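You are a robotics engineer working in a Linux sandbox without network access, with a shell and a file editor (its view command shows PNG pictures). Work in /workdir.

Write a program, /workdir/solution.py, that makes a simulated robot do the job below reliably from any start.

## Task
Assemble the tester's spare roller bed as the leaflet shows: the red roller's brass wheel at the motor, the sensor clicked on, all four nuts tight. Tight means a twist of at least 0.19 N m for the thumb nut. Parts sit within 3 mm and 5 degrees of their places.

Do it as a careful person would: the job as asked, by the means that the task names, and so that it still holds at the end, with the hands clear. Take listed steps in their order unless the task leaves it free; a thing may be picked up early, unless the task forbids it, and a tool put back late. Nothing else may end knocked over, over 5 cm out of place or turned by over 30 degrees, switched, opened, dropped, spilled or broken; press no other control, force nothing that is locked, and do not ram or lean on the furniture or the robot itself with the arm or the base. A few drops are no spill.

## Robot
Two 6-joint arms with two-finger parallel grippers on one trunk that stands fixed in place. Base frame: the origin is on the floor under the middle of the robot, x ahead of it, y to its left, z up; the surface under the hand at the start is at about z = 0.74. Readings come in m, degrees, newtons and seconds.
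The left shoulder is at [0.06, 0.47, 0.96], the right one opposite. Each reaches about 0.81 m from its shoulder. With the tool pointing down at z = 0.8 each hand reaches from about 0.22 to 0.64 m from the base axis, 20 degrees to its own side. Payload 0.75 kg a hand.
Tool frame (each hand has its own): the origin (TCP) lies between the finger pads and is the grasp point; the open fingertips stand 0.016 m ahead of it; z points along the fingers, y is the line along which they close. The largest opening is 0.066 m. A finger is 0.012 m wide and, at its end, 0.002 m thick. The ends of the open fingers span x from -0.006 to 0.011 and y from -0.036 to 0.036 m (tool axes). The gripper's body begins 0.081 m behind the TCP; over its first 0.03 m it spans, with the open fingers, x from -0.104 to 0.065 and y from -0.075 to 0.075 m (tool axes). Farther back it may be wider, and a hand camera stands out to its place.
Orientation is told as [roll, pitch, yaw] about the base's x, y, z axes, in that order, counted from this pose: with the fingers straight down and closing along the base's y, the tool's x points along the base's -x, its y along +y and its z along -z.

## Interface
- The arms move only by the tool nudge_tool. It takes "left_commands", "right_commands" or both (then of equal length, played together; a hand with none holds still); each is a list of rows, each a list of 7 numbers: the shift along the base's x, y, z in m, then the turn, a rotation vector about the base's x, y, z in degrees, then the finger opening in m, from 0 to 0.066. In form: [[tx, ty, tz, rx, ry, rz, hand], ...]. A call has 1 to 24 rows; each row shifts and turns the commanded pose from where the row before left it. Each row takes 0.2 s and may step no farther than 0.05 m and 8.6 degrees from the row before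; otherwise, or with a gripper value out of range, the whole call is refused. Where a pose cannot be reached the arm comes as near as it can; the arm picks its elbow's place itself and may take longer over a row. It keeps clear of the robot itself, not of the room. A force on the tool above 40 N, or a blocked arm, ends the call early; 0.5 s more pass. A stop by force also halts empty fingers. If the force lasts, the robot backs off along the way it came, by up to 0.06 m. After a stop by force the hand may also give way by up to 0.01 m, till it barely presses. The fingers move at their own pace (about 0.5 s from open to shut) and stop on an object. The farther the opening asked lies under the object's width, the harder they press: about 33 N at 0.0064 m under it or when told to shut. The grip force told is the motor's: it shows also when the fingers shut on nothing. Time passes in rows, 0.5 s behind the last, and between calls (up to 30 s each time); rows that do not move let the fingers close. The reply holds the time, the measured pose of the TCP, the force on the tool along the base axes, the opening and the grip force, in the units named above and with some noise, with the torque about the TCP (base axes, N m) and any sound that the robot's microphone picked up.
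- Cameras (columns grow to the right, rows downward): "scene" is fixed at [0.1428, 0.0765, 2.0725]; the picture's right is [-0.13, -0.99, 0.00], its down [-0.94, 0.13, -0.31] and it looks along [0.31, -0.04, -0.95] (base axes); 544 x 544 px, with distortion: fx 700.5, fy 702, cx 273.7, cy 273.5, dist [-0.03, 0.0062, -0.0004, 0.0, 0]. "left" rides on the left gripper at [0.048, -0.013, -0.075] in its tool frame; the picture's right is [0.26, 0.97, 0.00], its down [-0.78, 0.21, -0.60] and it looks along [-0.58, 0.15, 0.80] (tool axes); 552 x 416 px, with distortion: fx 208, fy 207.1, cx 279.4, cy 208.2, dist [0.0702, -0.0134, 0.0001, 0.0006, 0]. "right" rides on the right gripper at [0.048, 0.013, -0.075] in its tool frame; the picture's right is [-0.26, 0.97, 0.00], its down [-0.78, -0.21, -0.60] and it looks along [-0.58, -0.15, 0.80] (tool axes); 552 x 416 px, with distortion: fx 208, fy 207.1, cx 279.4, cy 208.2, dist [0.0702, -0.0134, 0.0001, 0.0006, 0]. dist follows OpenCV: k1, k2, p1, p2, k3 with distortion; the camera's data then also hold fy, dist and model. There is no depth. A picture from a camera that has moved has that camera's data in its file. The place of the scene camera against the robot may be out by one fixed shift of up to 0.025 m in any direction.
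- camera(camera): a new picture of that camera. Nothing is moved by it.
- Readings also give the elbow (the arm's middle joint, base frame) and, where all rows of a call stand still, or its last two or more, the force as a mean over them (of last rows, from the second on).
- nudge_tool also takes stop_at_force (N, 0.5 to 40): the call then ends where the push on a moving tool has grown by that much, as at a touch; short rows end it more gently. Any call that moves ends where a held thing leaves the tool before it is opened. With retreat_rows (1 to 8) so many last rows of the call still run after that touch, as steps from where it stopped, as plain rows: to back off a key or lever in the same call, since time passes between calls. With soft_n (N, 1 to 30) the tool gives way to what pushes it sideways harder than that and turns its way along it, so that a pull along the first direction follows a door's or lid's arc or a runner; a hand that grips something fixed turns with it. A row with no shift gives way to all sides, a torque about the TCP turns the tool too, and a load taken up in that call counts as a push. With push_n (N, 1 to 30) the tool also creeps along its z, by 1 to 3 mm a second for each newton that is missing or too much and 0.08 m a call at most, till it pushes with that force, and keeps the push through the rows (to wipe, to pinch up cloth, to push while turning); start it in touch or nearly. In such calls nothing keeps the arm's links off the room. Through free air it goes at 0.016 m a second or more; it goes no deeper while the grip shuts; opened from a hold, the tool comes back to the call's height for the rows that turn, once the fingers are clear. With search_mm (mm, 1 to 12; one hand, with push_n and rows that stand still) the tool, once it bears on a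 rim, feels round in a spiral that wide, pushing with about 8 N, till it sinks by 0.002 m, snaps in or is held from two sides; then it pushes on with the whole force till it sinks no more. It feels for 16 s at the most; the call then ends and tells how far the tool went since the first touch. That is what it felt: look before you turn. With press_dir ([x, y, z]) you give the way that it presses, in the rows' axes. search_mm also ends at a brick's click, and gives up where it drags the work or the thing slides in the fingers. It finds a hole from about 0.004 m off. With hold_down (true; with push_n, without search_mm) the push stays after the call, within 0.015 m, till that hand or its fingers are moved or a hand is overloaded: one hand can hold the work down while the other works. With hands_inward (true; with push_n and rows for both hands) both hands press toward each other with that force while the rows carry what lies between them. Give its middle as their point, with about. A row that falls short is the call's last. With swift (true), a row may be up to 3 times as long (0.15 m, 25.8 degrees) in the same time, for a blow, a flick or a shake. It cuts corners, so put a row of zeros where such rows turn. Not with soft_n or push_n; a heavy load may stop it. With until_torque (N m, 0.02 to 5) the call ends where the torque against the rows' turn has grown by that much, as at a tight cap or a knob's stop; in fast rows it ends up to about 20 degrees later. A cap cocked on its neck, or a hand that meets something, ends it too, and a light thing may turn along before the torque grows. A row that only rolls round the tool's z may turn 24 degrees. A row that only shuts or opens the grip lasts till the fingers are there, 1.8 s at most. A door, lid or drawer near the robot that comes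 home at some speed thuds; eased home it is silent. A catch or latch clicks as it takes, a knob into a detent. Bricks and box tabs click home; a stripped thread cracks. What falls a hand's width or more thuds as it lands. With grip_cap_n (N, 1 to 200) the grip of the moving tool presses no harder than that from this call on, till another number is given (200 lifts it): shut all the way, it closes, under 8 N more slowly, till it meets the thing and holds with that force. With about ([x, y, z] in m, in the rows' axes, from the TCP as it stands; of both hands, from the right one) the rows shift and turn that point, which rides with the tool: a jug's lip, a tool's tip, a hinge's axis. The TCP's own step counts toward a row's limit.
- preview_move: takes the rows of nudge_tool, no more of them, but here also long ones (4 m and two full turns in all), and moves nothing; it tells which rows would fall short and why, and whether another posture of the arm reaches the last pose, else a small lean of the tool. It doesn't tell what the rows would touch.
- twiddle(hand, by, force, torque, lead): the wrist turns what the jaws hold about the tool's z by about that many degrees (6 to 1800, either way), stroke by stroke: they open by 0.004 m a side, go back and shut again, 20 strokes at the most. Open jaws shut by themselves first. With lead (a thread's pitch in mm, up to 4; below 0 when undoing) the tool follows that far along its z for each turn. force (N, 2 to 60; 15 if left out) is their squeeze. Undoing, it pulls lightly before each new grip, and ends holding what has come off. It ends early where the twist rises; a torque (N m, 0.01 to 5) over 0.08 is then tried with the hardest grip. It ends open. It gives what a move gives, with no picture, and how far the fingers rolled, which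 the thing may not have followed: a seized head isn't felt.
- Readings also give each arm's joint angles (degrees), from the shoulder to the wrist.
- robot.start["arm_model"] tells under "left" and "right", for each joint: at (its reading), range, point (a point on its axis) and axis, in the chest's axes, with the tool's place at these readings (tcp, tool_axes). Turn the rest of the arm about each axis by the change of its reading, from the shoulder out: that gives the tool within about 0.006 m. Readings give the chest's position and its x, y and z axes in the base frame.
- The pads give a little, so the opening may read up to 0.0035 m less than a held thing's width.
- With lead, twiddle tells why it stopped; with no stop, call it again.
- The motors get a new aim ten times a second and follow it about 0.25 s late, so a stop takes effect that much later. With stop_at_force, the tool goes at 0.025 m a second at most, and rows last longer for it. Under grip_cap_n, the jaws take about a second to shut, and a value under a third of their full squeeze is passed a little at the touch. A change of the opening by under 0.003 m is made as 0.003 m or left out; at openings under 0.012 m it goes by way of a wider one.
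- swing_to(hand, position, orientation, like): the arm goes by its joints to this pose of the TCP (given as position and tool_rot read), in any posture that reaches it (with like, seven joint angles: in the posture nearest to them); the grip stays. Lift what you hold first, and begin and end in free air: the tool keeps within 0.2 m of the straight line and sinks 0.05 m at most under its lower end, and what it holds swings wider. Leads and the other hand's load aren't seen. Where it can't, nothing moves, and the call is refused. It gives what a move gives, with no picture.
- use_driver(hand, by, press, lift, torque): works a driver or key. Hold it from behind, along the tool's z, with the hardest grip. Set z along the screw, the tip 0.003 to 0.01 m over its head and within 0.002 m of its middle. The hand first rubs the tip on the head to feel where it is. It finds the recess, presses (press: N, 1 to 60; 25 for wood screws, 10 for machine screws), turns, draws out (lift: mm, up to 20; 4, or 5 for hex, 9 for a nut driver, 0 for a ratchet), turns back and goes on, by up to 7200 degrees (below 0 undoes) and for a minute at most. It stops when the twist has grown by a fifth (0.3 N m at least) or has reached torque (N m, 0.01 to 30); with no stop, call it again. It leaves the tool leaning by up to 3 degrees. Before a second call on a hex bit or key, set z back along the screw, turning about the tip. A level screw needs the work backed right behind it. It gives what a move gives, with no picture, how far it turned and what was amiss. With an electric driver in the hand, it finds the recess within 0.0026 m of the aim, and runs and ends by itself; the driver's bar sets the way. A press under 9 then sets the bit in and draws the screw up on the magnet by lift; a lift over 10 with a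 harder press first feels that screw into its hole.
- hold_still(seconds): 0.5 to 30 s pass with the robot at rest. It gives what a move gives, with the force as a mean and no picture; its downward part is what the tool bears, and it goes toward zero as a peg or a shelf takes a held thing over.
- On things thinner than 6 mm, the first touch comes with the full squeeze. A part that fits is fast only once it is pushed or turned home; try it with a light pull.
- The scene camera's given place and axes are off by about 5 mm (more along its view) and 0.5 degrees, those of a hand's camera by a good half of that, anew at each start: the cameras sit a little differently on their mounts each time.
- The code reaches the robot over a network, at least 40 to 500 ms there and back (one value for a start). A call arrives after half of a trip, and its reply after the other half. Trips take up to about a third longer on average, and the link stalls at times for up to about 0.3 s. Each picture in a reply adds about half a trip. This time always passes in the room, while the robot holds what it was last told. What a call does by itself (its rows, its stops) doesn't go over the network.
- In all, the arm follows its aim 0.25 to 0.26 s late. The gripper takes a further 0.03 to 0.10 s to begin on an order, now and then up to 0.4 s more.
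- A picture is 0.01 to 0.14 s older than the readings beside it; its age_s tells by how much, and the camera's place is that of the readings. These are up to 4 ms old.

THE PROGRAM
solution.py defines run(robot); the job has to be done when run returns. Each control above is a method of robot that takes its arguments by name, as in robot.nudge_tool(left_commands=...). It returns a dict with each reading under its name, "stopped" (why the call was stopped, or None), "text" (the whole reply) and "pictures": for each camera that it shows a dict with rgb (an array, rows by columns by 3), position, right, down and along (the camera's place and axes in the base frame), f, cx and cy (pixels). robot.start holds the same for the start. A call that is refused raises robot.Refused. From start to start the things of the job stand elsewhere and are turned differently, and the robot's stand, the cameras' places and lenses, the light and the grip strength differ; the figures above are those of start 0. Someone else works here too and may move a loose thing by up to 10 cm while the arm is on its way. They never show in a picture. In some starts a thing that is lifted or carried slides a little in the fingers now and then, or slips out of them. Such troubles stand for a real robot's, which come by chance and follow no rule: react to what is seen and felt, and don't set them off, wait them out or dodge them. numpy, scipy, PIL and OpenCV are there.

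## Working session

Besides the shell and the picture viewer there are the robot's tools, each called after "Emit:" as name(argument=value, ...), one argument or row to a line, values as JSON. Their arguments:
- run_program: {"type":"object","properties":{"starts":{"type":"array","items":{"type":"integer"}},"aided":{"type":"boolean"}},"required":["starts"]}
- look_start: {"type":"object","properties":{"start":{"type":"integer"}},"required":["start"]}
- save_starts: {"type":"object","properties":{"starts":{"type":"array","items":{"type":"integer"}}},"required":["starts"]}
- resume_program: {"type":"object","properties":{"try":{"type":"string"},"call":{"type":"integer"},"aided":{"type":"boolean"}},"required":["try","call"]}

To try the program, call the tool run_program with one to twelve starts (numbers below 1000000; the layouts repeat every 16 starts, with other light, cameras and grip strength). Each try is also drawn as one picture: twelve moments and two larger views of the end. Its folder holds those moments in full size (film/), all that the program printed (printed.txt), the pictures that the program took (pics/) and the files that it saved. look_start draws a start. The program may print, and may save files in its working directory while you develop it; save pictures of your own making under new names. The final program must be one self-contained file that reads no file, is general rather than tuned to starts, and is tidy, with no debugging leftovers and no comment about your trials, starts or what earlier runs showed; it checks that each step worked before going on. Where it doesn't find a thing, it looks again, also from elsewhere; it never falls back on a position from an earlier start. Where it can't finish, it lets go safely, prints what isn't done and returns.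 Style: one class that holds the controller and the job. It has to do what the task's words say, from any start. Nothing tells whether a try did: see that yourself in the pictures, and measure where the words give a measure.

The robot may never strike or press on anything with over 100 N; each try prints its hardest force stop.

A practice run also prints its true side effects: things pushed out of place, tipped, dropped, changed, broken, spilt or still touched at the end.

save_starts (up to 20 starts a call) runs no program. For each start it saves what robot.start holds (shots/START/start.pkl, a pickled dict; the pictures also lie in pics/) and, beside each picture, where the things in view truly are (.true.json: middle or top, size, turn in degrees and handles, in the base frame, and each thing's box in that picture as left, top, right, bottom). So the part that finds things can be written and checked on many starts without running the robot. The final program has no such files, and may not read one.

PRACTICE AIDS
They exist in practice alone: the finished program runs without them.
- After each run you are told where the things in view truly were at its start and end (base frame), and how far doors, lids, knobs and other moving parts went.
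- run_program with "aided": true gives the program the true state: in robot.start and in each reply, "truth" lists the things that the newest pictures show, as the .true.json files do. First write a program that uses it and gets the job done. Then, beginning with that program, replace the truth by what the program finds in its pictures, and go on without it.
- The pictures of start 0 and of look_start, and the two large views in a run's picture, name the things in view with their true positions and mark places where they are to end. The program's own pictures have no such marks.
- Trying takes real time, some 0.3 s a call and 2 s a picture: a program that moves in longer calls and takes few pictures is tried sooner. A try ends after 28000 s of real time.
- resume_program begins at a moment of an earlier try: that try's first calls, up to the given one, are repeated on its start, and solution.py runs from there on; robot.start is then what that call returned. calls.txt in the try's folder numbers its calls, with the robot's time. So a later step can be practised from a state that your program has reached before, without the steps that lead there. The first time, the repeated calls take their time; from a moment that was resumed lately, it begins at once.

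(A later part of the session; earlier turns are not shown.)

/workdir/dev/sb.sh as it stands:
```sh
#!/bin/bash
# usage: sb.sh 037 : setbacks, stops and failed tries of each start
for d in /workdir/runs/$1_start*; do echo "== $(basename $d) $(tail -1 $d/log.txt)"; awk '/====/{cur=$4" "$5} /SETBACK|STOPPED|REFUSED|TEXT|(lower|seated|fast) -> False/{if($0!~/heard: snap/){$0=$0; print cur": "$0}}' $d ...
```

```bash
cd /workdir; cat src/n_pull.py src/o_handle.py
```

```text
    # Pulling the frame within reach

    def study_frame(self, arm):
        """Looks at the frame from three sides, which shows how the arm's readings are off."""
        self.park(but=arm)
        seen = 0
        for height, swing in ((0.16, 0), (0.12, 0.8), (0.1, -0.8)):
            middle = self.bed()[:3, 3]
            outward = heading(middle - arm.shoulder)
            point = middle + yawed(outward + swing / 2) @ (-0.07, 0, height)
            self.travel(arm, self.leaning(arm, point, outward + swing))
            seen += self.sight_frame(self.look(arm)) is not None
        if seen < 2:
            raise Setback("the frame isn't where it was seen")

    def obstacles(self, but=None):
        parts = [carry(part.T, part.kind.shape.points) for part in self.parts if part is not but]
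        return np.vstack([*parts, self.trays, UP])

    def unhandiness(self, spots):
        """How far (mm) the places on the frame are out of easy reach, for rows of x, y, yaw."""
        def placed(points):
            flat = np.array(points)[:, :2] @ (1, 1j)
            return (spots[:, :2] @ (1, 1j))[:, None] + np.exp(1j * spots[:, 2:]) * flat

        def beyond(arm, points, reach):
            return (abs(placed(points) - arm.shoulder[:2] @ (1, 1j)) - reach).clip(0) / MM

        left, right = (beyond(arm, STUDS, 0.575) for arm in self.arms)
        near = sum(weight * (x - placed(STUDS).real).clip(0) / MM
                   for x, weight in ((0.245, 1), (0.265, 0.3)))
        bars = beyond(self.right, STUDS * (0, 1, 1), 0.575)
        rollers = beyond(self.left, [(x * MM, 0) for x in NOTCHES], 0.585)
        middle = beyond(self.right, [(0, 0)], 0.575)
        return (np.c_[near, np.minimum(left, right), middle].sum(1)
                + 0.15 * bars.sum(1) + 0.08 * rollers.sum(1) + 0.02 * right.sum(1))

    def best_spot(self):
        """Where to pull the frame along a clear straight way, and what that gains."""
        here = self.state[BED]
        square = here[2] - wrap(here[2], np.pi / 2)
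        spots = np.array(list(product(np.arange(0.3, 0.42, 0.005), np.arange(-0.08, 0.07, 0.005), [square])))
        points = self.obstacles()[:, :2] @ (1, 1j)
        points = points[abs(points - (here[:2] @ (1, 1j) + 0.35) / 2) < 0.32]
        cost = self.unhandiness(spots)
        for t in np.arange(0.125, 1.1, 0.125):
            way = here + t * (spots - here)
            local = (points - (way[:, :2] @ (1, 1j))[:, None]) * np.exp(-1j * way[:, 2:]) - 0.0185j
            outside = np.maximum(abs(local.real) - 0.114, abs(local.imag) - 0.0956)
            cost += 0.3 * (10 - outside.min(1, initial=1) / MM).clip(0)
        return spots[cost.argmin()], self.unhandiness(here[None])[0] - cost.min()

    def take_frame(self):
        """Each hand grips one of the two nearest rail ends."""
        bed = self.bed()
        teeth = sorted(STUDS * (0.945, 1, 0.32), key=lambda tooth: carry(bed, tooth)[0])[:2]
        teeth = np.array(sorted(teeth, key=lambda tooth: -carry(bed, tooth)[1]))
        width = 0.016 if teeth[0, 1] == teeth[1, 1] else 0.0345
        if teeth[:, 1].min() > 0:
            teeth[:, 0] = teeth[:, 0].clip(-0.05)  # clear of the motor
        across = np.degrees(heading(teeth[0] - teeth[1]))
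        for arm, tooth in zip(self.arms, teeth):
            options = [pose(tooth) @ grip_at(-2, across + 90 * (arm.side - 1), lean, roll)
                       for roll in (0, -6, 6, -12, 12) for lean in range(22, 46, 2)]
            grip = next((G for G in options if self.reaches(arm, bed @ G, (0, 0.04))), None)
            if grip is None:
                raise Setback("the frame is out of reach")
            arm.opening = width + 0.011
            self.travel(arm, pose(UP * 0.045) @ bed @ grip)
            goal = self.see_frame(arm) @ grip
            self.settle(arm, pose(UP * 0.025) @ goal)
            self.move(arm, goal, step=0.015)
            self.settle(arm, goal, within=2.5 * MM)
        for arm in self.arms:
            self.grip(arm, 0)
        if any(abs(arm.width - width) > 4 * MM for arm in self.arms):
            raise Setback("the frame isn't in the fingers")

    def feel_frame(self, held):
        """Takes the held frame's place from where the fingertips are; returns how far it has come."""
        ends = [carry(self.tool(arm), FINGERTIPS) for arm in self.arms]
        teeth = [carry(grip, FINGERTIPS) for grip in held]
        yaw = heading(ends[0] - ends[1]) - heading(teeth[0] - teeth[1])
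        x, y, _ = np.mean(ends, 0) - yawed(yaw) @ np.mean(teeth, 0)
        change = wrap((x, y, yaw) - self.state[BED])
        self.state[BED] += change
        return np.linalg.norm(change[:2])

    def pull_frame(self, spot):
        """Pulls in short stages; the aims lead by as much as the soft joints fall behind."""
        start = self.state[BED].copy()
        self.take_frame()
        self.loosen_frame(8, 3)
        held = [inv(self.bed()) @ self.tool(arm) for arm in self.arms]
        widths = [arm.width for arm in self.arms]
        way = (spot - start) * (1, 1, 0)
        leads, steer = np.zeros((2, 6)), np.zeros(3)
        for arm, lead in zip(self.arms, leads):
            sideways = np.cross(unit(self.tool(arm)[:3, 3] - arm.shoulder), unit(way))[2]
            lead[0] = -arm.side * WAIST_LEAD * sideways
        stages = int(np.linalg.norm(way) / 0.025) + 1
        for stage in range(1, stages + 5):
            wanted, aims = start + min(stage / stages, 1) * (spot - start), {}
            for arm, lead, grip in zip(self.arms, leads, held):
                aim = self.joints_for(arm, frame_at(*wanted + steer) @ grip) + lead + arm.sag
                aims[arm.name] = np.linspace(arm.aim, aim, 5)[1:]
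            if self.send(aims):
                break
            progress, behind = self.feel_frame(held), wanted - self.state[BED]
            if stage >= stages and min(5 * progress, np.linalg.norm(behind * (1, 0.6, 0.06))) < 4 * MM:
                break
            for arm, lead, grip in zip(self.arms, leads, held):
                lag = self.joints_for(arm, frame_at(*wanted) @ grip) - arm.q
                lead[:] = (lead + 0.6 * lag).clip(-1.2 * WAIST_LEAD, 1.2 * WAIST_LEAD)
            steer[2] = np.clip(steer[2] + behind[2], -0.12, 0.12)
        self.send({arm.name: [arm.q + arm.sag] for arm in self.arms})
        for arm, width in zip(self.arms, widths):
            self.grip(arm, width + 0.011)
        self.park()

    def see_frame(self, arm):
        bed = self.sight_frame(self.look(arm))
        if bed is None:
            raise Setback("the frame isn't where it was seen")
        return bed

    def bring_frame_near(self):
        for worthwhile in (10, 30, 30):
            spot, gain = self.best_spot()
            if gain < worthwhile:
                return
            self.park()
            self.pull_frame(spot)
            self.find_frame()

    # Picking up and putting down

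    def sight_part(self, view, part, guesses, mm, most_tilt=90):
        """Updates a part's pose with the best fit near any of the guesses, which begin with its stances."""
        near = [other for other in self.parts
                if other is not part and np.linalg.norm((other.T - part.T)[:3, 3]) < 0.12]
        fits = []
        for T in guesses:
            doubt = spread(mm, tilt_of(part.kind, T).clip(0, most_tilt))
            others = [(other.kind.shape, inv(T) @ other.T) for other in near]
            fits.append(search(view, part.kind.shape, inv(view.T) @ T, doubt, others))
        weights = np.where(np.arange(len(fits)) < len(part.kind.stances), 1, part.kind.tumble_weight)
        fit = fits[np.argmax(weights * list(map(evidence, fits)))]
        if fit.score < 0.35 or fit.support < 15:
            self.misses.append((part.kind, part.footing))
            raise Setback(f"the {part.kind.name} isn't where it was seen")
        part.T = view.T @ fit.T

    def sight_held(self, view):
        arm, part = view.arm, view.arm.held
        pads = inv(part.as_gripped) @ pose((0, 0, 0.01))
        doubt = spread((part.kind.lengthwise, 0.3, 2), (0.5, 4, 1), about=pads)
        fit = search(view, part.kind.shape, inv(arm.mount) @ part.as_gripped, doubt)
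        if fit.score < 0.33:
            raise Setback(f"the {part.kind.name} doesn't sit in the hand as it should")
        part.in_hand = arm.mount @ fit.T

    def check_wheel(self, view):
        """Makes sure that the held red roller has its wheel at the expected end."""
        held = inv(view.arm.mount) @ view.arm.held.in_hand
        expected, reverse = (evidence(refine(view, DRIVE_ROLLER.shape, T, T, spread(0.5, 0.2)))
                             for T in (held, held @ turned(180)))
        if reverse > expected + 3:
            raise Setback("the red roller is the other way round")
        return expected, reverse

    def crowding(self, goal, opening, obstacles):
        """How much nearer than 6 mm the open fingers or the gripper's body come to something."""
        x, y, z = carry(inv(goal), obstacles).T / MM
        fingers = np.max([abs(x - 2) - 10, abs(y) - opening / MM / 2 - 9 + 0.43 * z, z - 17], 0)
        body = np.max([abs(x + 12) - 92, abs(y) - 75, z + 75], 0)
        table = (carry(goal, GRIPPER_BODY)[:, 2].min() - TABLE) / MM - 20
        return max(0, 6 - min(fingers.min(), body.min(), table))

    def best_seat(self, arm, seats, grip, rise):
        """Among equal seats on the frame, the handiest for this grip, and its cost."""
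        costs = [self.awkwardness(arm, self.bed() @ seat @ grip, (0, rise)) for seat in seats]
        return seats[np.argmin(costs)], min(costs)

    def choose_grip(self, part, grips, seats=None):
        """The handiest arm and grip to take a part with, and to seat it with; None if there is none."""
        obstacles, options = self.obstacles(but=part), []
        whim = np.random.default_rng(self.attempt)  # so that a new attempt goes about it differently
        for arm, grip in product(self.arms, grips):
            goal = part.T @ grip
            if goal[2, 2] < -0.64:
                cost = self.awkwardness(arm, goal, (0, 0.03)) + 15 * goal[2, 1] ** 2
                options.append((cost + 0.4 * self.attempt * whim.random(), arm, grip))
        best, lowest = None, 40
        for cost, arm, grip in sorted(options, key=lambda option: option[0]):
            if cost < lowest:
                opening = width_in(part.kind.shape, grip) + part.kind.gape
                cost += self.crowding(part.T @ grip, opening, obstacles)
            if cost < lowest:
                cost += self.best_seat(arm, seats, grip, 0.03)[1] if seats else laying_cost(part.kind, grip)
            if cost < lowest:
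                best, lowest = (arm, grip), cost
        return best

    def hover(self, part, seats):
        """Brings a hand to where it sees all of a part; returns it, a grip, and whether that can seat it."""
        direct = self.choose_grip(part, part.kind.grips, seats)
        choice = direct or self.choose_grip(part, part.kind.rough_grips)
        if not choice:
            self.misses.append((part.kind, part.footing))
            raise Setback(f"the {part.kind.name} is out of reach")
        arm, grip = choice
        self.park(but=arm)
        arm.opening = WIDE_OPEN
        length = np.ptp(carry(inv(grip), part.kind.shape.points)[:, 0])
        goal = part.T @ grip @ pose(-0.4 * length * arm.mount[:3, 2])
        self.travel(arm, self.raised(arm, goal, part.T[2, 3] + 0.075))
        return arm, grip, direct is not None

    def pick(self, arm, part, grip):
        kind = part.kind
        self.sight_part(self.look(arm), part, [part.T], 3)
        arm.opening = width_in(kind.shape, grip) + kind.gape
        self.move(arm, self.raised(arm, part.T @ grip @ pose((0, 0, -0.03)), 0))
        self.sight_part(self.look(arm), part, [part.T], (kind.lengthwise, 2, 2), 2)
        goal = part.T @ grip
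        self.move(arm, goal, step=0.015, free=False)
        self.settle(arm, goal, within=1.2 * MM, tries=2)
        if gap(goal, self.tool(arm))[2] > 4.5 * MM:
            raise Setback(f"the fingers don't get down to the {kind.name}")
        self.grip(arm, 0)
        gauge = np.ptp(kind.shape.solids[0], axis=0)[abs(grip[:3, 1]).argmax()]
        if not -3.5 * MM < arm.width - gauge < 1.8 * MM:
            raise Setback(f"the {kind.name} wasn't gripped")
        part.in_hand = part.as_gripped = inv(self.tool(arm)) @ part.T
        part.in_hand[1, 3] = inv(grip)[1, 3]
        arm.held = part
        self.move(arm, self.raised(arm, self.tool(arm), goal[2, 3] + 0.04), step=0.015)

    def slide(self, arm, point, way):
        """Draws a part along the table with the shut fingertips on this point of its top."""
        tool = self.leaning(arm, point + way + FINGERTIPS, rises=(0, 0.03))
        touch = pose(point, tool[:3, :3]) @ pose((-0.008, 0, 0) - FINGERTIPS)
        arm.opening = 0
        self.travel(arm, pose(UP * 0.025) @ touch)
        self.settle(arm, pose(UP * 0.008) @ touch)
        self.move(arm, pose(UP * -0.002) @ touch, step=0.004, free=False)
        path = self.route(arm, pose(way) @ self.tool(arm), arm.q, 0.004)
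        self.send({arm.name: self.aims_along(arm, path) + 12 * self.give(arm)})
        self.move(arm, self.raised(arm, pose(UP * 0.03) @ self.tool(arm), 0), step=0.01)

    def make_room(self, view, bar):
        """Slides a bar away from a tray's rim that leaves no room for a finger; whether it had to."""
        corners = carry(bar.T, BAR.shape.solids[0])
        axes = pose(corners.mean(0), yawed(heading(bar.T[:3, 0])))
        x, y, z = carry(inv(axes), np.r_[self.trays, tray_points(flatten(view))]).T
        beside = (abs(x) < 0.015) & (abs(y) < 0.026) & (z > 0)
        if beside.any():
            top = np.r_[axes[:2, 3], np.sort(corners[:, 2])[4:].mean()]
            rim = y[beside][abs(y[beside]).argmin()]
            self.slide(view.arm, top, (rim - 0.033 * np.sign(y[beside].mean())) * axes[:3, 1])
        return beside.any()

    def free_place(self, arm):
        """The tool's pose that lays the held part on a clear and handy piece of the table."""
        part, options = arm.held, []
        corners = carry(part.in_hand, np.vstack(part.kind.shape.solids))
        tips = np.array(list(product((-0.006, 0.009), (-arm.width / 2 - 0.007, arm.width / 2 + 0.007), [0.016])))
        obstacles = np.r_[self.obstacles(but=part), carry(self.bed(), FRAME.shape.points[::4])][:, :2]
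        spots = np.array(list(product(np.arange(0.28, 0.5, 0.02), arm.side * np.arange(0.1, 0.44, 0.02))))
        for (rest, cost), yaw in product(part.kind.rests, range(0, 360, 30)):
            goal = turned(yaw) @ rest @ inv(part.in_hand)
            if goal[2, 2] > -0.5:
                continue
            held, body = carry(goal, np.r_[corners, tips]), carry(goal, GRIPPER_BODY)
            floor = min(held[:, 2].min(), body[:, 2].min() - 0.012)
            drop = held[:len(corners), 2].min() - floor
            footprint = np.r_[held, body[body[:, 2] < floor + 0.08]][:, :2]
            sides = ConvexHull(footprint).equations
            beyond = (obstacles @ sides[:, :2].T + sides[:, 2]) - (spots @ sides[:, :2].T)[:, None]
            room = np.min([beyond.max(2).min(1), spots[:, 0] + held[:, 0].min() - 0.17,
                           0.52 - abs(spots[:, 1]) - abs(held[:, 1]).max()], 0)
            wrists = spots + carry(goal, (0, 0, -WRIST_BEHIND_TOOL))[:2]
            costs = (300 * (0.035 - room).clip(0) + 100 * (0.27 - wrists[:, 0]).clip(0)
                     + 10 * abs(np.linalg.norm(wrists - arm.shoulder[:2], axis=1) - 0.4))
            goal = pose((*spots[costs.argmin()], TABLE - floor)) @ goal
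            options.append((cost + costs.min() + 300 * drop + self.awkwardness(arm, goal, (0, 0.05)), goal))
        cost, goal = min(options, key=lambda option: option[0], default=(np.inf, None))
        if cost == np.inf:
            raise Setback(f"there is no place to lay the {part.kind.name} down")
        return goal

    def set_down(self, arm):
        goal = self.free_place(arm)
        self.travel(arm, pose(UP * 0.025) @ goal)
        self.settle(arm, pose(UP * 0.015) @ goal, within=3 * MM)
        self.move(arm, goal, step=0.005, free=False)
        self.let_go(arm)

    def let_go(self, arm):
        self.press(arm, 0)
        arm.held = None
        self.grip(arm, arm.width + 0.008)
        self.move(arm, self.raised(arm, self.tool(arm) @ pose((0, 0, -0.03)), 0), step=0.01)

    # Fitting the parts

    def aim_at(self, arm, seat):
        """Looks at the held part and the frame; returns the tool's pose that seats the part."""
        view = self.look(arm)
        self.sight_held(view)
        bed = self.sight_frame(view)
        if bed is None:
            raise Setback("the frame isn't where it was seen")
        return bed @ seat @ inv(arm.held.in_hand)

    def approaches(self, arm, seat, mouth, aside=(1.2, 1.2)):
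        """Again and again lines the held part up over the mouth of its seat, later a little aside."""
        self.settle(arm, pose(UP * (mouth + 0.007)) @ self.aim_at(arm, seat), within=3 * MM)
        for way in ((0, 0), (0, 0), (1, 0), (-1, 0), (0, 1), (0, -1), (0, 0), (2, 0), (-2, 0), (0, 0)):
            goal = self.aim_at(arm, pose((*np.multiply(way, aside) * MM, 0)) @ seat)
            above = pose(UP * (mouth + 0.004)) @ goal
            self.settle(arm, above, within=0.8 * MM)
            yield goal
            self.move(arm, pose(UP * 0.002) @ above, step=0.004, free=False)
        raise Setback(f"the {arm.held.kind.name} won't go on")

    def lower(self, arm, goal, height):
        """Lowers the held part to this height over its seat; whether it got there."""
        self.move(arm, pose(UP * (height - 0.003)) @ goal, step=0.004, free=False)
        return gap(goal, self.tool(arm))[2] < height + 0.004

    def looks_seated(self, arm, seat, within):
        return gap(self.aim_at(arm, seat), self.tool(arm))[2] < within

    def holds_fast(self, arm):
        """Tries the held part with a light pull."""
        here = self.tool(arm)
        self.move(arm, pose(UP * 0.006) @ here, step=0.003, free=False)
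        return gap(here, self.tool(arm))[2] < 0.0025

    def click_sensor(self, arm, seat):
        for goal in self.approaches(arm, seat, 0.008):
            if self.lower(arm, goal, 0.001):
                for force in (25, 32):
                    self.press(arm, 8, 16, 22, force, force, force)
                    if "snap" in self.reply["text"]:
                        return
                if self.holds_fast(arm):
                    return

    def lay_roller(self, arm, seat):
        for goal in self.approaches(arm, seat, 0.014):
            if self.lower(arm, goal, 0) and self.looks_seated(arm, seat, 0.004):
                return

    def lay_bar(self, arm, seat):
        """Once on its studs, the bar is kept outward so that it can't land on a roller's end."""
        outward = pose(1.8 * MM * np.sign(seat[1, 3]) * self.bed()[:3, 1])
        for goal in self.approaches(arm, seat, 0.02, aside=(2.4, 1.2)):
            stages = (goal, 0.011), (outward @ goal, 0.007), (outward @ goal, 0.002)
            if all(self.lower(arm, *stage) for stage in stages) and self.looks_seated(arm, seat, 0.0065):
                return

    def start_nut(self, arm, seat):
        for goal in self.approaches(arm, seat, 0):
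            if not self.lower(arm, goal, -0.001):
                continue
            stud = pose(carry(goal, arm.held.in_hand[:3, 3]))
            self.move(arm, *(stud @ pose(UP * -0.003) @ turned(-angle) @ inv(stud) @ goal
                             for angle in (8, 16, 24)), free=False)
            if self.holds_fast(arm):
                return

    def fetch(self, kind, seats):
        """Picks a part up so that it can be seated, laying it down anew as often as that takes."""
        for _ in range(6):
            part = self.find(kind)
            view = self.look(self.hover(part, seats)[0])
            guesses = [part.footing @ stance for stance in kind.stances + kind.tumbles]
            self.sight_part(view, part, guesses, (6, 6, 5))
            if not (kind is BAR and self.make_room(view, part)):
                arm, grip, direct = self.hover(part, seats)
                self.pick(arm, part, grip)
                if direct:
                    return arm, part
                self.set_down(arm)
            self.survey()
        raise Setback(f"the {kind.name} can't be gripped so that it fits")

    def fit_part(self, kind, seat):
        seats = [seat @ T for T in kind.alike]
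        arm, part = self.fetch(kind, seats)
        view = self.look(arm)
        self.sight_held(view)
        if kind is DRIVE_ROLLER:
            self.check_wheel(view)
        part.seat, cost = self.best_seat(arm, seats, inv(part.in_hand), 0)
        if cost == np.inf:
            raise Setback(f"the {kind.name} can't be seated from this grip")
        self.travel(arm, self.raised(arm, self.bed() @ part.seat @ inv(part.in_hand), PLATE_TOP + 0.085))
        methods = {SENSOR.name: self.click_sensor, BAR.name: self.lay_bar, NUT.name: self.start_nut}
        methods.get(kind.name, self.lay_roller)(arm, part.seat)
        part.turned, part.missed, self.least_merit = 0, 0, FAIR_MERIT
        self.parts = [other for other in self.parts if other is not part]
        self.fitted.append(part)
        self.let_go(arm)
```

```bash
cd /workdir; cat src/p_nuts.py; cat dev/hook.py
```

```text
    # Screwing the nuts down

    def twist_on(self, arm):
        return self.reply[arm.name + "_ft_torque"][2]

    def take_nut(self, arm, nut, tool):
        """Centres the upright tool on a nut that is on its stud, and grips it."""
        sunk = min(0.5 + THREAD_PITCH * nut.turned / 360, STUD_TOP - RAIL_TOP - BAR_HEIGHT)
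        nut.seat[2, 3] = (STUD_TOP + NUT_HEIGHT - sunk) * MM
        view = self.look(arm)
        guess = inv(view.T) @ self.bed() @ nut.seat
        fit = search(view, NUT.shape, guess, spread((3, 3, 1), (0.5, 0.5, 0.01)))
        nut.missed = nut.missed + 1 if fit.score < 0.42 else 0
        if nut.missed > 1:
            self.fitted.pop()
        if nut.missed:
            raise Setback("the nut doesn't show on its stud")
        goal = pose((view.T @ fit.T)[:3, 3]) @ grip_at(-11, np.degrees(heading(-tool[:3, 0])))
        if gap(goal, self.tool(arm))[2] > 0.01:
            self.settle(arm, pose(UP * 0.02) @ goal)
        self.settle(arm, goal, within=1.2 * MM)
        self.grip(arm, 0)
        if not 0.02 < arm.width < 0.028:
            raise Setback("the nut wasn't gripped")
        self.press(arm, 0)

    def run_nut(self, arm, nut):
        """One long stroke, slower near the seat; whether the nut came up against something."""
        pieces = 1 if nut.turned + STROKE < SLOW_FROM else 2
        for _ in range(pieces):
            before = arm.q[5]
            step = 23 if nut.turned + STROKE / pieces < SLOW_FROM else 8
            free = self.roll(arm, STROKE / pieces, step, until_torque=0.15)
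            nut.turned += abs(np.degrees(arm.q[5] - before))
            if not free or self.twist_on(arm) > 0.2:
                return True
        return False

    def wring_nut(self, arm):
        """Turns on in small steps until the nut is tight or the pads slip; returns the highest twist."""
        highest = 0
        for _ in range(8):
            self.roll(arm, 4, step=2)
            highest = max(highest, self.twist_on(arm))
            if highest > FULL_TWIST:
                break
        return highest

    def screw_down(self, nut):
        top = (self.bed() @ nut.seat)[:3, 3]
        arm = min(self.arms, key=lambda arm: np.linalg.norm(top - arm.shoulder))
        above = pose(top + UP * 0.03) @ grip_at(-11, np.degrees(heading(top - arm.shoulder)) + STROKE / 2)
        if self.stretch(arm, above) > WRIST_REACH + 0.01:
            raise Setback("the nut is out of reach")
        self.park(but=arm)
        arm.opening = NUT_GAPE
        self.travel(arm, above)
        self.settle(arm, above, within=3 * MM)
        snug, twists = False, []
        for _ in range(20):
            self.take_nut(arm, nut, above)
            if snug:
                twists.append(self.wring_nut(arm))
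                snug = twists[-1] > 0.17
            else:
                snug = self.run_nut(arm, nut)
            self.grip(arm, NUT_GAPE)
            if max(twists, default=0) > FULL_TWIST or sum(t > SURE_TWIST for t in twists) > 2:
                self.move(arm, pose(UP * 0.03) @ self.tool(arm), step=0.01)
                if nut.turned < LEAST_TURN:
                    raise Setback("a nut is tight before it is down")
                return
            self.roll(arm, arm.side * np.degrees(arm.aim[5]) - STROKE / 2)
        raise Setback("the nut doesn't get tight")

    # The job

    def recover(self):
        """Puts away what a hand holds, withdraws, and looks at everything anew."""
        for arm in self.arms:
            self.rest(arm)
            if arm.held and arm.width > 0.005:
                self.move(arm, self.raised(arm, self.tool(arm), TRAVEL_HEIGHT), step=0.01)
                self.set_down(arm)
            arm.held = None
            if arm.opening == 0:
                self.grip(arm, min(arm.width + 0.008, WIDE_OPEN))
        self.park()

    def persist(self, step, *arguments):
        """Does a step; after a setback it starts afresh, and after every third it calibrates anew."""
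        for self.attempt in range(10):
            try:
                if self.attempt:
                    self.recover()
                if not self.calibrated or self.attempt in (3, 6, 9):
                    self.calibrate()
                elif self.attempt:
                    self.loosen_frame(3, 1)
                    self.find_frame()
                    self.survey()
                return step(*arguments)
            except (Setback, self.robot.Refused) as setback:
                reason = setback
        raise Setback(reason)

    def calibrate(self):
        self.reset_state()
        for arm in self.arms:
            self.rest(arm)
            self.find_fingers(arm)
        self.find_frame()
        for arm in self.arms:
            self.study_frame(arm)
        self.find_frame()
        self.survey()
        self.calibrated = True

    def add_part(self, index):
        kind, seat = LEAFLET[index]
        if len(self.fitted) == index:
            self.fit_part(kind, seat)
        if kind is NUT:
            self.screw_down(self.fitted[index])

    def assemble(self):
        done = 0
        try:
            self.persist(self.bring_frame_near)
            for done in range(len(LEAFLET)):
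                self.persist(self.add_part, done)
            print("The roller bed is assembled.")
        except Setback as setback:
            print(f"Stopped: {setback}. Not done:", ", ".join(kind.name for kind, _ in LEAFLET[done:]))
        try:
            self.recover()
        except (Setback, self.robot.Refused) as setback:
            print(f"The hands aren't parked: {setback}.")


def run(robot):
    RollerBedJob(robot).assemble()
exec(open('/workdir/dev/lib.py').read())
import traceback
LOG=[]; WATCH=True
def say(*a):
    print(*a,file=open('log.txt','a'))
class Counted:
    def __init__(s,robot,n=0): s._r=robot; s.n=n; s.start=robot.start; s.Refused=robot.Refused; s.truth=[]; s.last=None
    def __getattr__(s,k):
        f=getattr(s._r,k)
        def g(**kw):
            t=time.time()
            try: r=f(**kw)
            except s.Refused as e: say(s.n,'REFUSED',k,str(e)[:200]); raise
            s.n+=1; s.last=r; print(s.n,k,'%.2f'%t,'%.2f'%(time.time()-t),r.get('time'),file=open('times.txt','a'))
            if r.get('truth'): s.truth=r['truth']
            if 'JOB' in globals() and hasattr(JOB,'state'): pickle.dump((s.n,k,kw,{a:b for a,b in r.items() if a not in('pictures','text')},[(a.aim,a.sag) for a in JOB.arms],JOB.state,[f.name for f in traceback.extract_stack() if f.filename=='all.py']),open('calls.pkl','ab'))
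            if r.get('stopped') and 'torque grew' not in r['stopped']: say(s.n,'STOPPED',r['stopped'][:110],[f.name for f in traceback.extract_stack() if f.filename=='all.py'][-4:])
            for l in r.get('text','').splitlines():
                if k!='camera' and not l.startswith(('time','left_','right_','chest','left joints','right joints','stopped','stops so far')): say(s.n,'TEXT',l[:200])
            return r
        return g
_search=search
_joined=joined
def joined(placed):
    r=_joined(placed); r.placed=placed; return r
def N(): return JOB.robot.n if 'JOB' in globals() else 0
def search(view,shape,guess,doubt,others=(),**k):
    t=time.time(); fit=_search(view,shape,guess,doubt,others,**k)
    i=len(LOG); LOG.append(1)
    say(N(),'   fit%d'%i,getattr(shape,'name','frame' if hasattr(shape,'placed') else 'fingers'),'score %.2f sup %.0f'%(fit.score,fit.support),mmdeg(untwist(inv(guess)@fit.T)))
    os.makedirs('fits',exist_ok=True)
    d={k:v for k,v in vars(view).items() if k not in('image','arm','rgb','free')}
    d['rgb']=cv2.imencode('.jpg',view.rgb,[1,95])[1]; d['free']=cv2.imencode('.png',view.free.astype(np.uint8))[1]
    nm=lambda s:getattr(s,'name',None) or s
    if hasattr(shape,'placed'): shape=Record(placed=[(a.name,T.copy()) for a,T in shape.placed])
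    pickle.dump((d,nm(shape),guess,doubt,[(nm(s),T) for s,T in others],fit),open('fits/%03d.pkl'%i,'wb'))
    return fit
def truth_pose(o):
    T=pose(o['centre'],yawed(np.radians(o['yaw']))); n=o['name']
    if 'frame' in n: T=T@pose((0,-0.0185,0)); T[2,3]=PLATE_TOP
    up={'speed sensor':0.0117,'thumb nut':0.0075,'clamp bar':0.0058}.get(n,0)
    return T@pose((0,-0.008*(n=='drive roller'),up))
class Pk(pickle.Pickler):
    def persistent_id(s,o):
        for n,k in KINDS.items():
            if o is k: return n
class Un(pickle.Unpickler):
    def persistent_load(s,n): return KINDS[n]
def checkpoint(job,name):
    r=job.robot; d=dict(vars(job)); d.pop('robot'); Pk(open('ck_%s.pkl'%name,'wb')).dump((d,r.n,r.truth))
def restore(robot,path):
    global JOB
    d,n,tr=Un(open(path,'rb')).load(); JOB=job=RollerBedJob.__new__(RollerBedJob); vars(job).update(d); job.robot=Counted(robot,n); job.robot.truth=tr; return job
def tell_truth(j,names=None):
    j.look(); tr=j.robot.truth; F=[truth_pose(o) for o in tr if 'frame' in o['name']]
    for o in tr:
        if F and o['name'] in KINDS and o['name']!='roller bed frame':
            p=carry(inv(F[0]),o['centre'])*1e3
            if abs(p[0])<130 and abs(p[1])<100 and (names is None or names in o['name']): say('   TRUE',o['name'],p,'yaw %.0f'%wrap(o['yaw']-np.degrees(heading(F[0][:3,0])),360),'tilt',o['tilt'])
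def watch(name,before=None,after=None):
    f=getattr(RollerBedJob,name)
    def g(s,*a,**k):
        if before:
            m=before(s,*a,**k)
            if m is not None: say(N(),name,*m)
        try: r=f(s,*a,**k)
        except Setback as e:
            if not getattr(e,'told',0): e.told=1; say(N(),'SETBACK in',name,':',e)
            raise
        if after: say(N(),' ',name,'->',*after(s,r,*a,**k))
        return r
    setattr(RollerBedJob,name,g)
def _ck(s,tag): checkpoint(s,str(N())); return tag,'t%.0f'%s.reply['time']
def lean_of(T): return 'lean %.0f roll %.0f yaw %.0f'%(np.degrees(np.arccos(np.clip(-T[2,2],-1,1))),np.degrees(np.arcsin(T[2,1])),np.degrees(heading(-T[:3,0])))
watch('fit_part',lambda s,k,seat:_ck(s,'==== %s %s'%(k.name,seat[:2,3]*1e3)))
watch('screw_down',lambda s,n:_ck(s,'===='),lambda s,r,n:('turned %.0f'%n.turned,))
watch('bring_frame_near',lambda s:_ck(s,'===='),lambda s,r:(s.state[BED],'unhandy %.1f'%s.unhandiness(s.state[BED][None])[0]))
watch('calibrate',lambda s:('====',)); watch('recover',lambda s:_ck(s,''))
watch('best_spot',None,lambda s,r:(s.state[BED],r[0],'%.1f'%r[1])); watch('find_frame',None,lambda s,r:(s.state[BED],))
watch('spot_parts',None,lambda s,r,v,k:[v.arm.name if v.arm else 'scene']+['%s(%.0f %.0f %.2f)'%(p.kind.name[:1]+p.kind.name[-3:],*p.T[:2,3]*1e3,p.merit) for p in s.parts])
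watch('pick',lambda s,a,p,g:(a.name,p.T[:3,3]*1e3,'tilt %.0f'%np.degrees(np.arccos(min(1,p.T[2,2]))),lean_of(p.T@g)),lambda s,r,a,p,g:(a.width,mmdeg(untwist(g@p.in_hand))))
watch('free_place',None,lambda s,r,a:(r[:3,3],lean_of(r)))
watch('lower',None,lambda s,r,a,g,h:(r,mmdeg(gap(pose(UP*h)@g,s.tool(a))),lean_of(g),s.reply[a.name+'_force']))
watch('looks_seated',None,lambda s,r,*a:(r,)); watch('holds_fast',None,lambda s,r,*a:(r,))
watch('run_nut',None,lambda s,r,a,n:(a.name,r,'%.0f'%n.turned,a.width,s.twist_on(a))); watch('wring_nut',None,lambda s,r,a:(r,a.width))
for _n in('move','press','take_nut','take_frame','sight_part','sight_held','aim_at','hover','find'): watch(_n)
def run(robot):
    global JOB
    t=time.time(); JOB=j=RollerBedJob(Counted(robot)); j.assemble(); tell_truth(j); say('END t%.0f real %.0f cpu %.0f'%(j.reply['time'],time.time()-t,time.process_time()))
watch('check_wheel',None,lambda s,r,*a:(np.array(r),))
def load_calls(run):
    f=open('/workdir/runs/%s/calls.pkl'%run,'rb'); out=[]
    while True:
        try: out.append(Record(**dict(zip('n k kw r arms state stack'.split(),pickle.load(f)))))
        except EOFError: return out
watch('make_room',None,lambda s,r,v,b:(r,b.T[:3,3]*1e3)); watch('slide',None,lambda s,r,a,p,w:(p*1e3,w*1e3,lean_of(s.tool(a))))
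watch('feel_frame',None,lambda s,r,h:((s.state[BED]*(1e3,1e3,57.3)).round(1),*[np.round(s.reply[a.name+'_force']) for a in s.arms]))
watch('fetch')
```

```bash
cd /workdir; H=22 dev/sb.sh 041; grep -h check_wheel runs/041_*/log.txt
```

```text
== 041_start37 END t1602 real 2513 cpu 143
t73 : 49 STOPPED stopped in row 1 (right hand): the held thing left the tool ['persist', 'bring_frame_near', 'pull_frame', 'send']
idle roller: 126 INJECTED DROP idle roller [0.53 0.24 0.86]
idle roller: 127 fit_part : dropped
idle roller: 146 STOPPED stopped in row 6 (left hand): the held thing left the tool ['fetch', 'pick', 'move', 'send']
idle roller: 148 move : stopped in row 6 (left hand): the held thing left the tool 
idle roller: 192 INJECTED DROP idle roller [0.46 0.2 0.86]
idle roller: 193 fit_part : dropped
clamp bar: 285 STOPPED stopped in row 5 (right hand): the held thing left the tool ['fetch', 'pick', 'move', 'send']
clamp bar: 287 move : stopped in row 5 (right hand): the held thing left the tool 
clamp bar: 306 STOPPED stopped in row 6 (right hand): the held thing left the tool ['fetch', 'pick', 'move', 'send']
clamp bar: 308 move : stopped in row 6 (right hand): the held thing left the tool 
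thumb nut: 478 sight_part : the thumb nut isn't where it was seen
== 041_start46 END t1555 real 2592 cpu 125
sensor [0.: 68 TEXT heard: thud
sensor [0.: 68 INJECTED DROP sensor [ 0.43 -0.32 0.86]
sensor [0.: 69 fit_part : dropped
sensor [0.: 100 lower -> False [ 0.11 1.53 5.18 0.52 -0.26 0.02]
red roller: 124 INJECTED DROP red roller [0.47 0.14 0.86]
red roller: 125 fit_part : dropped
clamp bar: 280 lower -> False [ 1.93 1.47 8.04 0.74 -0.55 -0.22]
clamp bar: 287 lower -> False [ 0.16 1.41 7.11 0.25 -0.2 -0.22]
clamp bar: 293 lower -> False [ 1.73 1.65 7.44 0.77 -0.43 0.07]
== 041_start71 END t1469 real 2418 cpu 136
sensor [0.: 83 lower -> False [ 0.04 0.49 5.82 0.35 -0.26 0.21]
sensor [0.: 91 lower -> False [ 1.86 3.22 5.63 0.87 -0.42 -0.12]
sensor [0.: 97 lower -> False [ 1.2 1.7 5.99 0.53 -0.32 0.07]
sensor [0.: 105 lower -> False [-0.75 -0.49 5.01 -0.01 0.12 0.02]
sensor [0.: 111 lower -> False [ 1.04 0.89 5.7 0.41 -0.21 0.15]
sensor [0.: 119 lower -> False [ 1.72 1.76 5.57 0.63 -0.52 0.04]
sensor [0.: 127 lower -> False [ 1.58 2.09 5.61 0.69 -0.5 -0.26]
sensor [0.: 135 lower -> False [ 1.46 1.7 6.95 0.57 -0.3 0.36]
sensor [0.: 143 lower -> False [ 0.84 1.99 6.22 0.47 -0.22 0.2 ]
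sensor [0.: 150 lower -> False [ 0.93 1.52 6.21 0.54 -0.31 -0.03]
sensor [0.: 151 fit_part : the sensor won't go on
idle roller: 223 INJECTED DROP idle roller [0.51 0.34 0.86]
idle roller: 224 fit_part : dropped
idle roller: 302 lower -> False [ 1.25 -1.95 12.54 -0.72 -0.03 0.11]
clamp bar: 327 INJECTED DROP clamp bar [ 0.6 -0.24 0.85]
clamp bar: 328 fit_part : dropped
clamp bar: 390 lower -> False [-0.06 1.36 7.97 0.74 -0.19 0.27]
clamp bar: 398 lower -> False [ 2.01 3.76 8.52 1.05 -0.62 0.16]
thumb nut: 526 holds_fast -> False
== 041_start73 END t1962 real 2977 cpu 188
idle roller: 114 INJECTED DROP idle roller [0.48 0.16 0.85]
idle roller: 115 fit_part : dropped
idle roller: 144 looks_seated -> False
clamp bar: 236 pick : the clamp bar wasn't gripped
clamp bar: 304 STOPPED stopped in row 8 (right hand): the force on the tool passed its limit at 40 N (the readings are from after the ['fetch', 'make_
clamp bar: 309 fetch : the clamp bar can't be gripped so that it fits
clamp bar: 372 fetch : the clamp bar can't be gripped so that it fits
thumb nut: 455 TEXT heard: thud
thumb nut: 455 INJECTED DROP thumb nut [ 0.43 -0.32 0.86]
thumb nut: 456 fit_part : dropped
== 041_start77 END t1822 real 3155 cpu 278
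idle roller: 107 INJECTED DROP idle roller [0.46 0.23 0.86]
idle roller: 108 fit_part : dropped
clamp bar: 275 fetch : the clamp bar can't be gripped so that it fits
thumb nut: 317 TEXT heard: thud
thumb nut: 317 INJECTED DROP thumb nut [ 0.38 -0.11 0.86]
thumb nut: 318 fit_part : dropped
thumb nut: 347 holds_fast -> False
thumb nut: 458 STOPPED stopped in row 4 (right hand): the held thing left the tool ['start_nut', 'holds_fast', 'move', 'send']
thumb nut: 460 move : stopped in row 4 (right hand): the held thing left the tool 
thumb nut: 492 lower -> False [ 1.49 4.59 13.5 1.66 -0.76 -0.21]
thumb nut: 500 STOPPED stopped in row 6 (right hand): the force on the tool passed its limit at 50 N (the readings are from after the ['start_nut', 'l
thumb nut: 502 move : stopped in row 6 (right hand): the force on the tool passed its limit at 50 N  
thumb nut: 539 STOPPED stopped in row 8 (right hand): the force on the tool passed its limit at 40 N (the readings are from after the ['start_nut', 'l
thumb nut: 541 move : stopped in row 8 (right hand): the force on the tool passed its limit at 40 N  
thumb nut: 601 lower -> False [ 1.05 3.85 11.95 1.34 -0.54 -0.08]
thumb nut: 609 STOPPED stopped in row 6 (right hand): the force on the tool passed its limit at 41 N (the readings are from after the ['start_nut', 'l
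thumb nut: 611 move : stopped in row 6 (right hand): the force on the tool passed its limit at 41 N  
thumb nut: 647 lower -> False [ 1.72 3.06 12.95 1.22 -0.43 -0.25]
thumb nut: 655 STOPPED stopped in row 5 (right hand): the force on the tool passed its limit at 46 N (the readings are from after the ['start_nut', 'l
thumb nut: 657 move : stopped in row 5 (right hand): the force on the tool passed its limit at 46 N  
thumb nut: 699 STOPPED stopped in row 5 (left hand): the force on the tool passed its limit at 45 N (the readings are from after the ['start_nut', 'lo
thumb nut: 701 move : stopped in row 5 (left hand): the force on the tool passed its limit at 45 N  
== 041_start79 END t1099 real 1489 cpu 148
sensor [0.: 80 lower -> False [ 0.71 0.22 4.41 0.3 -0.05 -0.04]
red roller: 97 STOPPED stopped in row 6 (left hand): the held thing left the tool ['fetch', 'pick', 'move', 'send']
red roller: 99 move : stopped in row 6 (left hand): the held thing left the tool 
red roller: 121 INJECTED DROP red roller [0.49 0.12 0.85]
red roller: 122 fit_part : dropped
idle roller: 168 TEXT heard: thud
idle roller: 168 INJECTED DROP idle roller [0.47 0.09 0.85]
idle roller: 169 fit_part : dropped
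idle roller: 233 pick : the fingers don't get down to the idle roller
idle roller: 253 pick : the fingers don't get down to the idle roller
idle roller: 271 pick : the fingers don't get down to the idle roller
idle roller: 313 pick : the fingers don't get down to the idle roller
idle roller: 332 pick : the fingers don't get down to the idle roller
idle roller: 352 pick : the idle roller wasn't gripped
idle roller: 397 pick : the idle roller wasn't gripped
idle roller: 418 pick : the idle roller wasn't gripped
idle roller: 439 pick : the idle roller wasn't gripped
idle roller: 483 pick : the fingers don't get down to the idle roller
== 041_start80 END t1638 real 2856 cpu 157
sensor [0.: 71 INJECTED DROP sensor [ 0.41 -0.2 0.86]
sensor [0.: 72 fit_part : dropped
sensor [0.: 125 lower -> False [ 1.73 0.3 4.22 0.31 -0.03 -0.27]
sensor [0.: 130 lower -> False [-0.35 2.76 6.37 0.68 -0.42 0.14]
idle roller: 204 lower -> False [ 1.94 -1.14 6.6 -0.19 -0.21 0.41]
idle roller: 230 INJECTED DROP idle roller [0.51 0.21 0.85]
idle roller: 231 fit_part : dropped
clamp bar: 323 pick : the fingers don't get down to the clamp bar
clamp bar: 355 lower -> False [ 1.2 1.81 4.41 0.59 -0.31 0.07]
clamp bar: 361 lower -> False [ 1.07 1.86 4.18 0.43 -0.25 0.26]
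clamp bar: 370 lower -> False [ 1.65 2.57 5.33 1.04 -0.6 -0.22]
clamp bar: 381 looks_seated -> False
clamp bar: 390 looks_seated -> False
clamp bar: 392 sight_held : the clamp bar doesn't sit in the hand as it should
thumb nut: 459 holds_fast -> False
thumb nut: 558 pick : the thumb nut wasn't gripped
== 041_start81 END t1285 real 2162 cpu 128
sensor [0.: 69 lower -> False [ 2.31 2.66 6.97 0.86 -0.56 -0.02]
sensor [0.: 77 lower -> False [ 2.07 2.21 6.17 0.59 -0.48 0.05]
idle roller: 123 INJECTED DROP idle roller [0.47 0.21 0.86]
idle roller: 124 fit_part : dropped
thumb nut: 261 TEXT heard: thud
thumb nut: 261 INJECTED DROP thumb nut [ 0.4 -0.32 0.85]
thumb nut: 262 fit_part : dropped
thumb nut: 481 holds_fast -> False
thumb nut: 487 holds_fast -> False
== 041_start82 END t1694 real 2617 cpu 137
red roller: 91 STOPPED stopped in row 6 (left hand): the held thing left the tool ['fetch', 'pick', 'move', 'send']
red roller: 93 move : stopped in row 6 (left hand): the held thing left the tool 
idle roller: 162 INJECTED DROP idle roller [0.44 0.22 0.86]
idle roller: 163 fit_part : dropped
idle roller: 186 STOPPED stopped in row 7 (left hand): the held thing left the tool ['fit_part', 'travel', 'move', 'send']
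idle roller: 188 move : stopped in row 7 (left hand): the held thing left the tool 
clamp bar: 255 INJECTED DROP clamp bar [ 0.47 -0.15 0.86]
clamp bar: 256 fit_part : dropped
clamp bar: 290 lower -> False [ 0.37 1.05 5.55 0.4 -0.32 0.27]
clamp bar: 300 lower -> False [ 1.89 0.86 5.9 0.42 -0.37 0.11]
clamp bar: 302 sight_held : the clamp bar doesn't sit in the hand as it should
== 041_start86 END t1581 real 2593 cpu 137
red roller: 84 STOPPED stopped in row 6 (left hand): the held thing left the tool ['fetch', 'pick', 'move', 'send']
red roller: 86 move : stopped in row 6 (left hand): the held thing left the tool 
idle roller: 172 TEXT heard: thud
idle roller: 172 INJECTED DROP idle roller [0.43 0.2 0.86]
idle roller: 173 fit_part : dropped
clamp bar: 216 INJECTED DROP clamp bar [ 0.45 -0.11 0.87]
clamp bar: 217 fit_part : dropped
clamp bar: 234 pick : the fingers don't get down to the clamp bar
thumb nut: 297 STOPPED stopped in row 6 (right hand): the held thing left the tool ['fetch', 'pick', 'move', 'send']
thumb nut: 299 move : stopped in row 6 (right hand): the held thing left the tool 
== 041_start88 END t1596 real 2477 cpu 137
red roller: 90 STOPPED stopped in row 6 (left hand): the held thing left the tool ['fetch', 'pick', 'move', 'send']
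red roller: 92 move : stopped in row 6 (left hand): the held thing left the tool 
red roller: 119 lower -> False [ 0.61 1.34 6.11 0.27 -0.01 0.26]
idle roller: 143 INJECTED DROP idle roller [0.53 0.17 0.85]
idle roller: 144 fit_part : dropped
clamp bar: 259 INJECTED DROP clamp bar [ 0.6 -0.27 0.85]
clamp bar: 260 fit_part : dropped
thumb nut: 301 sight_part : the thumb nut isn't where it was seen
thumb nut: 319 STOPPED stopped in row 6 (right hand): the held thing left the tool ['fetch', 'pick', 'move', 'send']
thumb nut: 321 move : stopped in row 6 (right hand): the held thing left the tool 
== 041_start92 END t1678 real 2806 cpu 141
idle roller: 138 TEXT heard: thud
idle roller: 138 INJECTED DROP idle roller [0.44 0.11 0.86]
idle roller: 139 fit_part : dropped
clamp bar: 301 TEXT heard: thud
clamp bar: 301 INJECTED DROP clamp bar [ 0.47 -0.23 0.85]
clamp bar: 302 fit_part : dropped
thumb nut: 700 holds_fast -> False
99   check_wheel -> [55.18 40.23]
122   check_wheel -> [43.59 33.02]
149   check_wheel -> [38.11 30.03]
201   check_wheel -> [63.03 44.22]
88   check_wheel -> [55.44 39.23]
84   check_wheel -> [65.81 47.26]
119   check_wheel -> [67.29 47.09]
144   check_wheel -> [55.42 38.55]
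153   check_wheel -> [60.67 43.11]
99   check_wheel -> [71.84 50.96]
114   check_wheel -> [71.13 52.02]
102   check_wheel -> [65.9 47.9]
113   check_wheel -> [51.16 38.73]
109   check_wheel -> [51.26 38.94]
```

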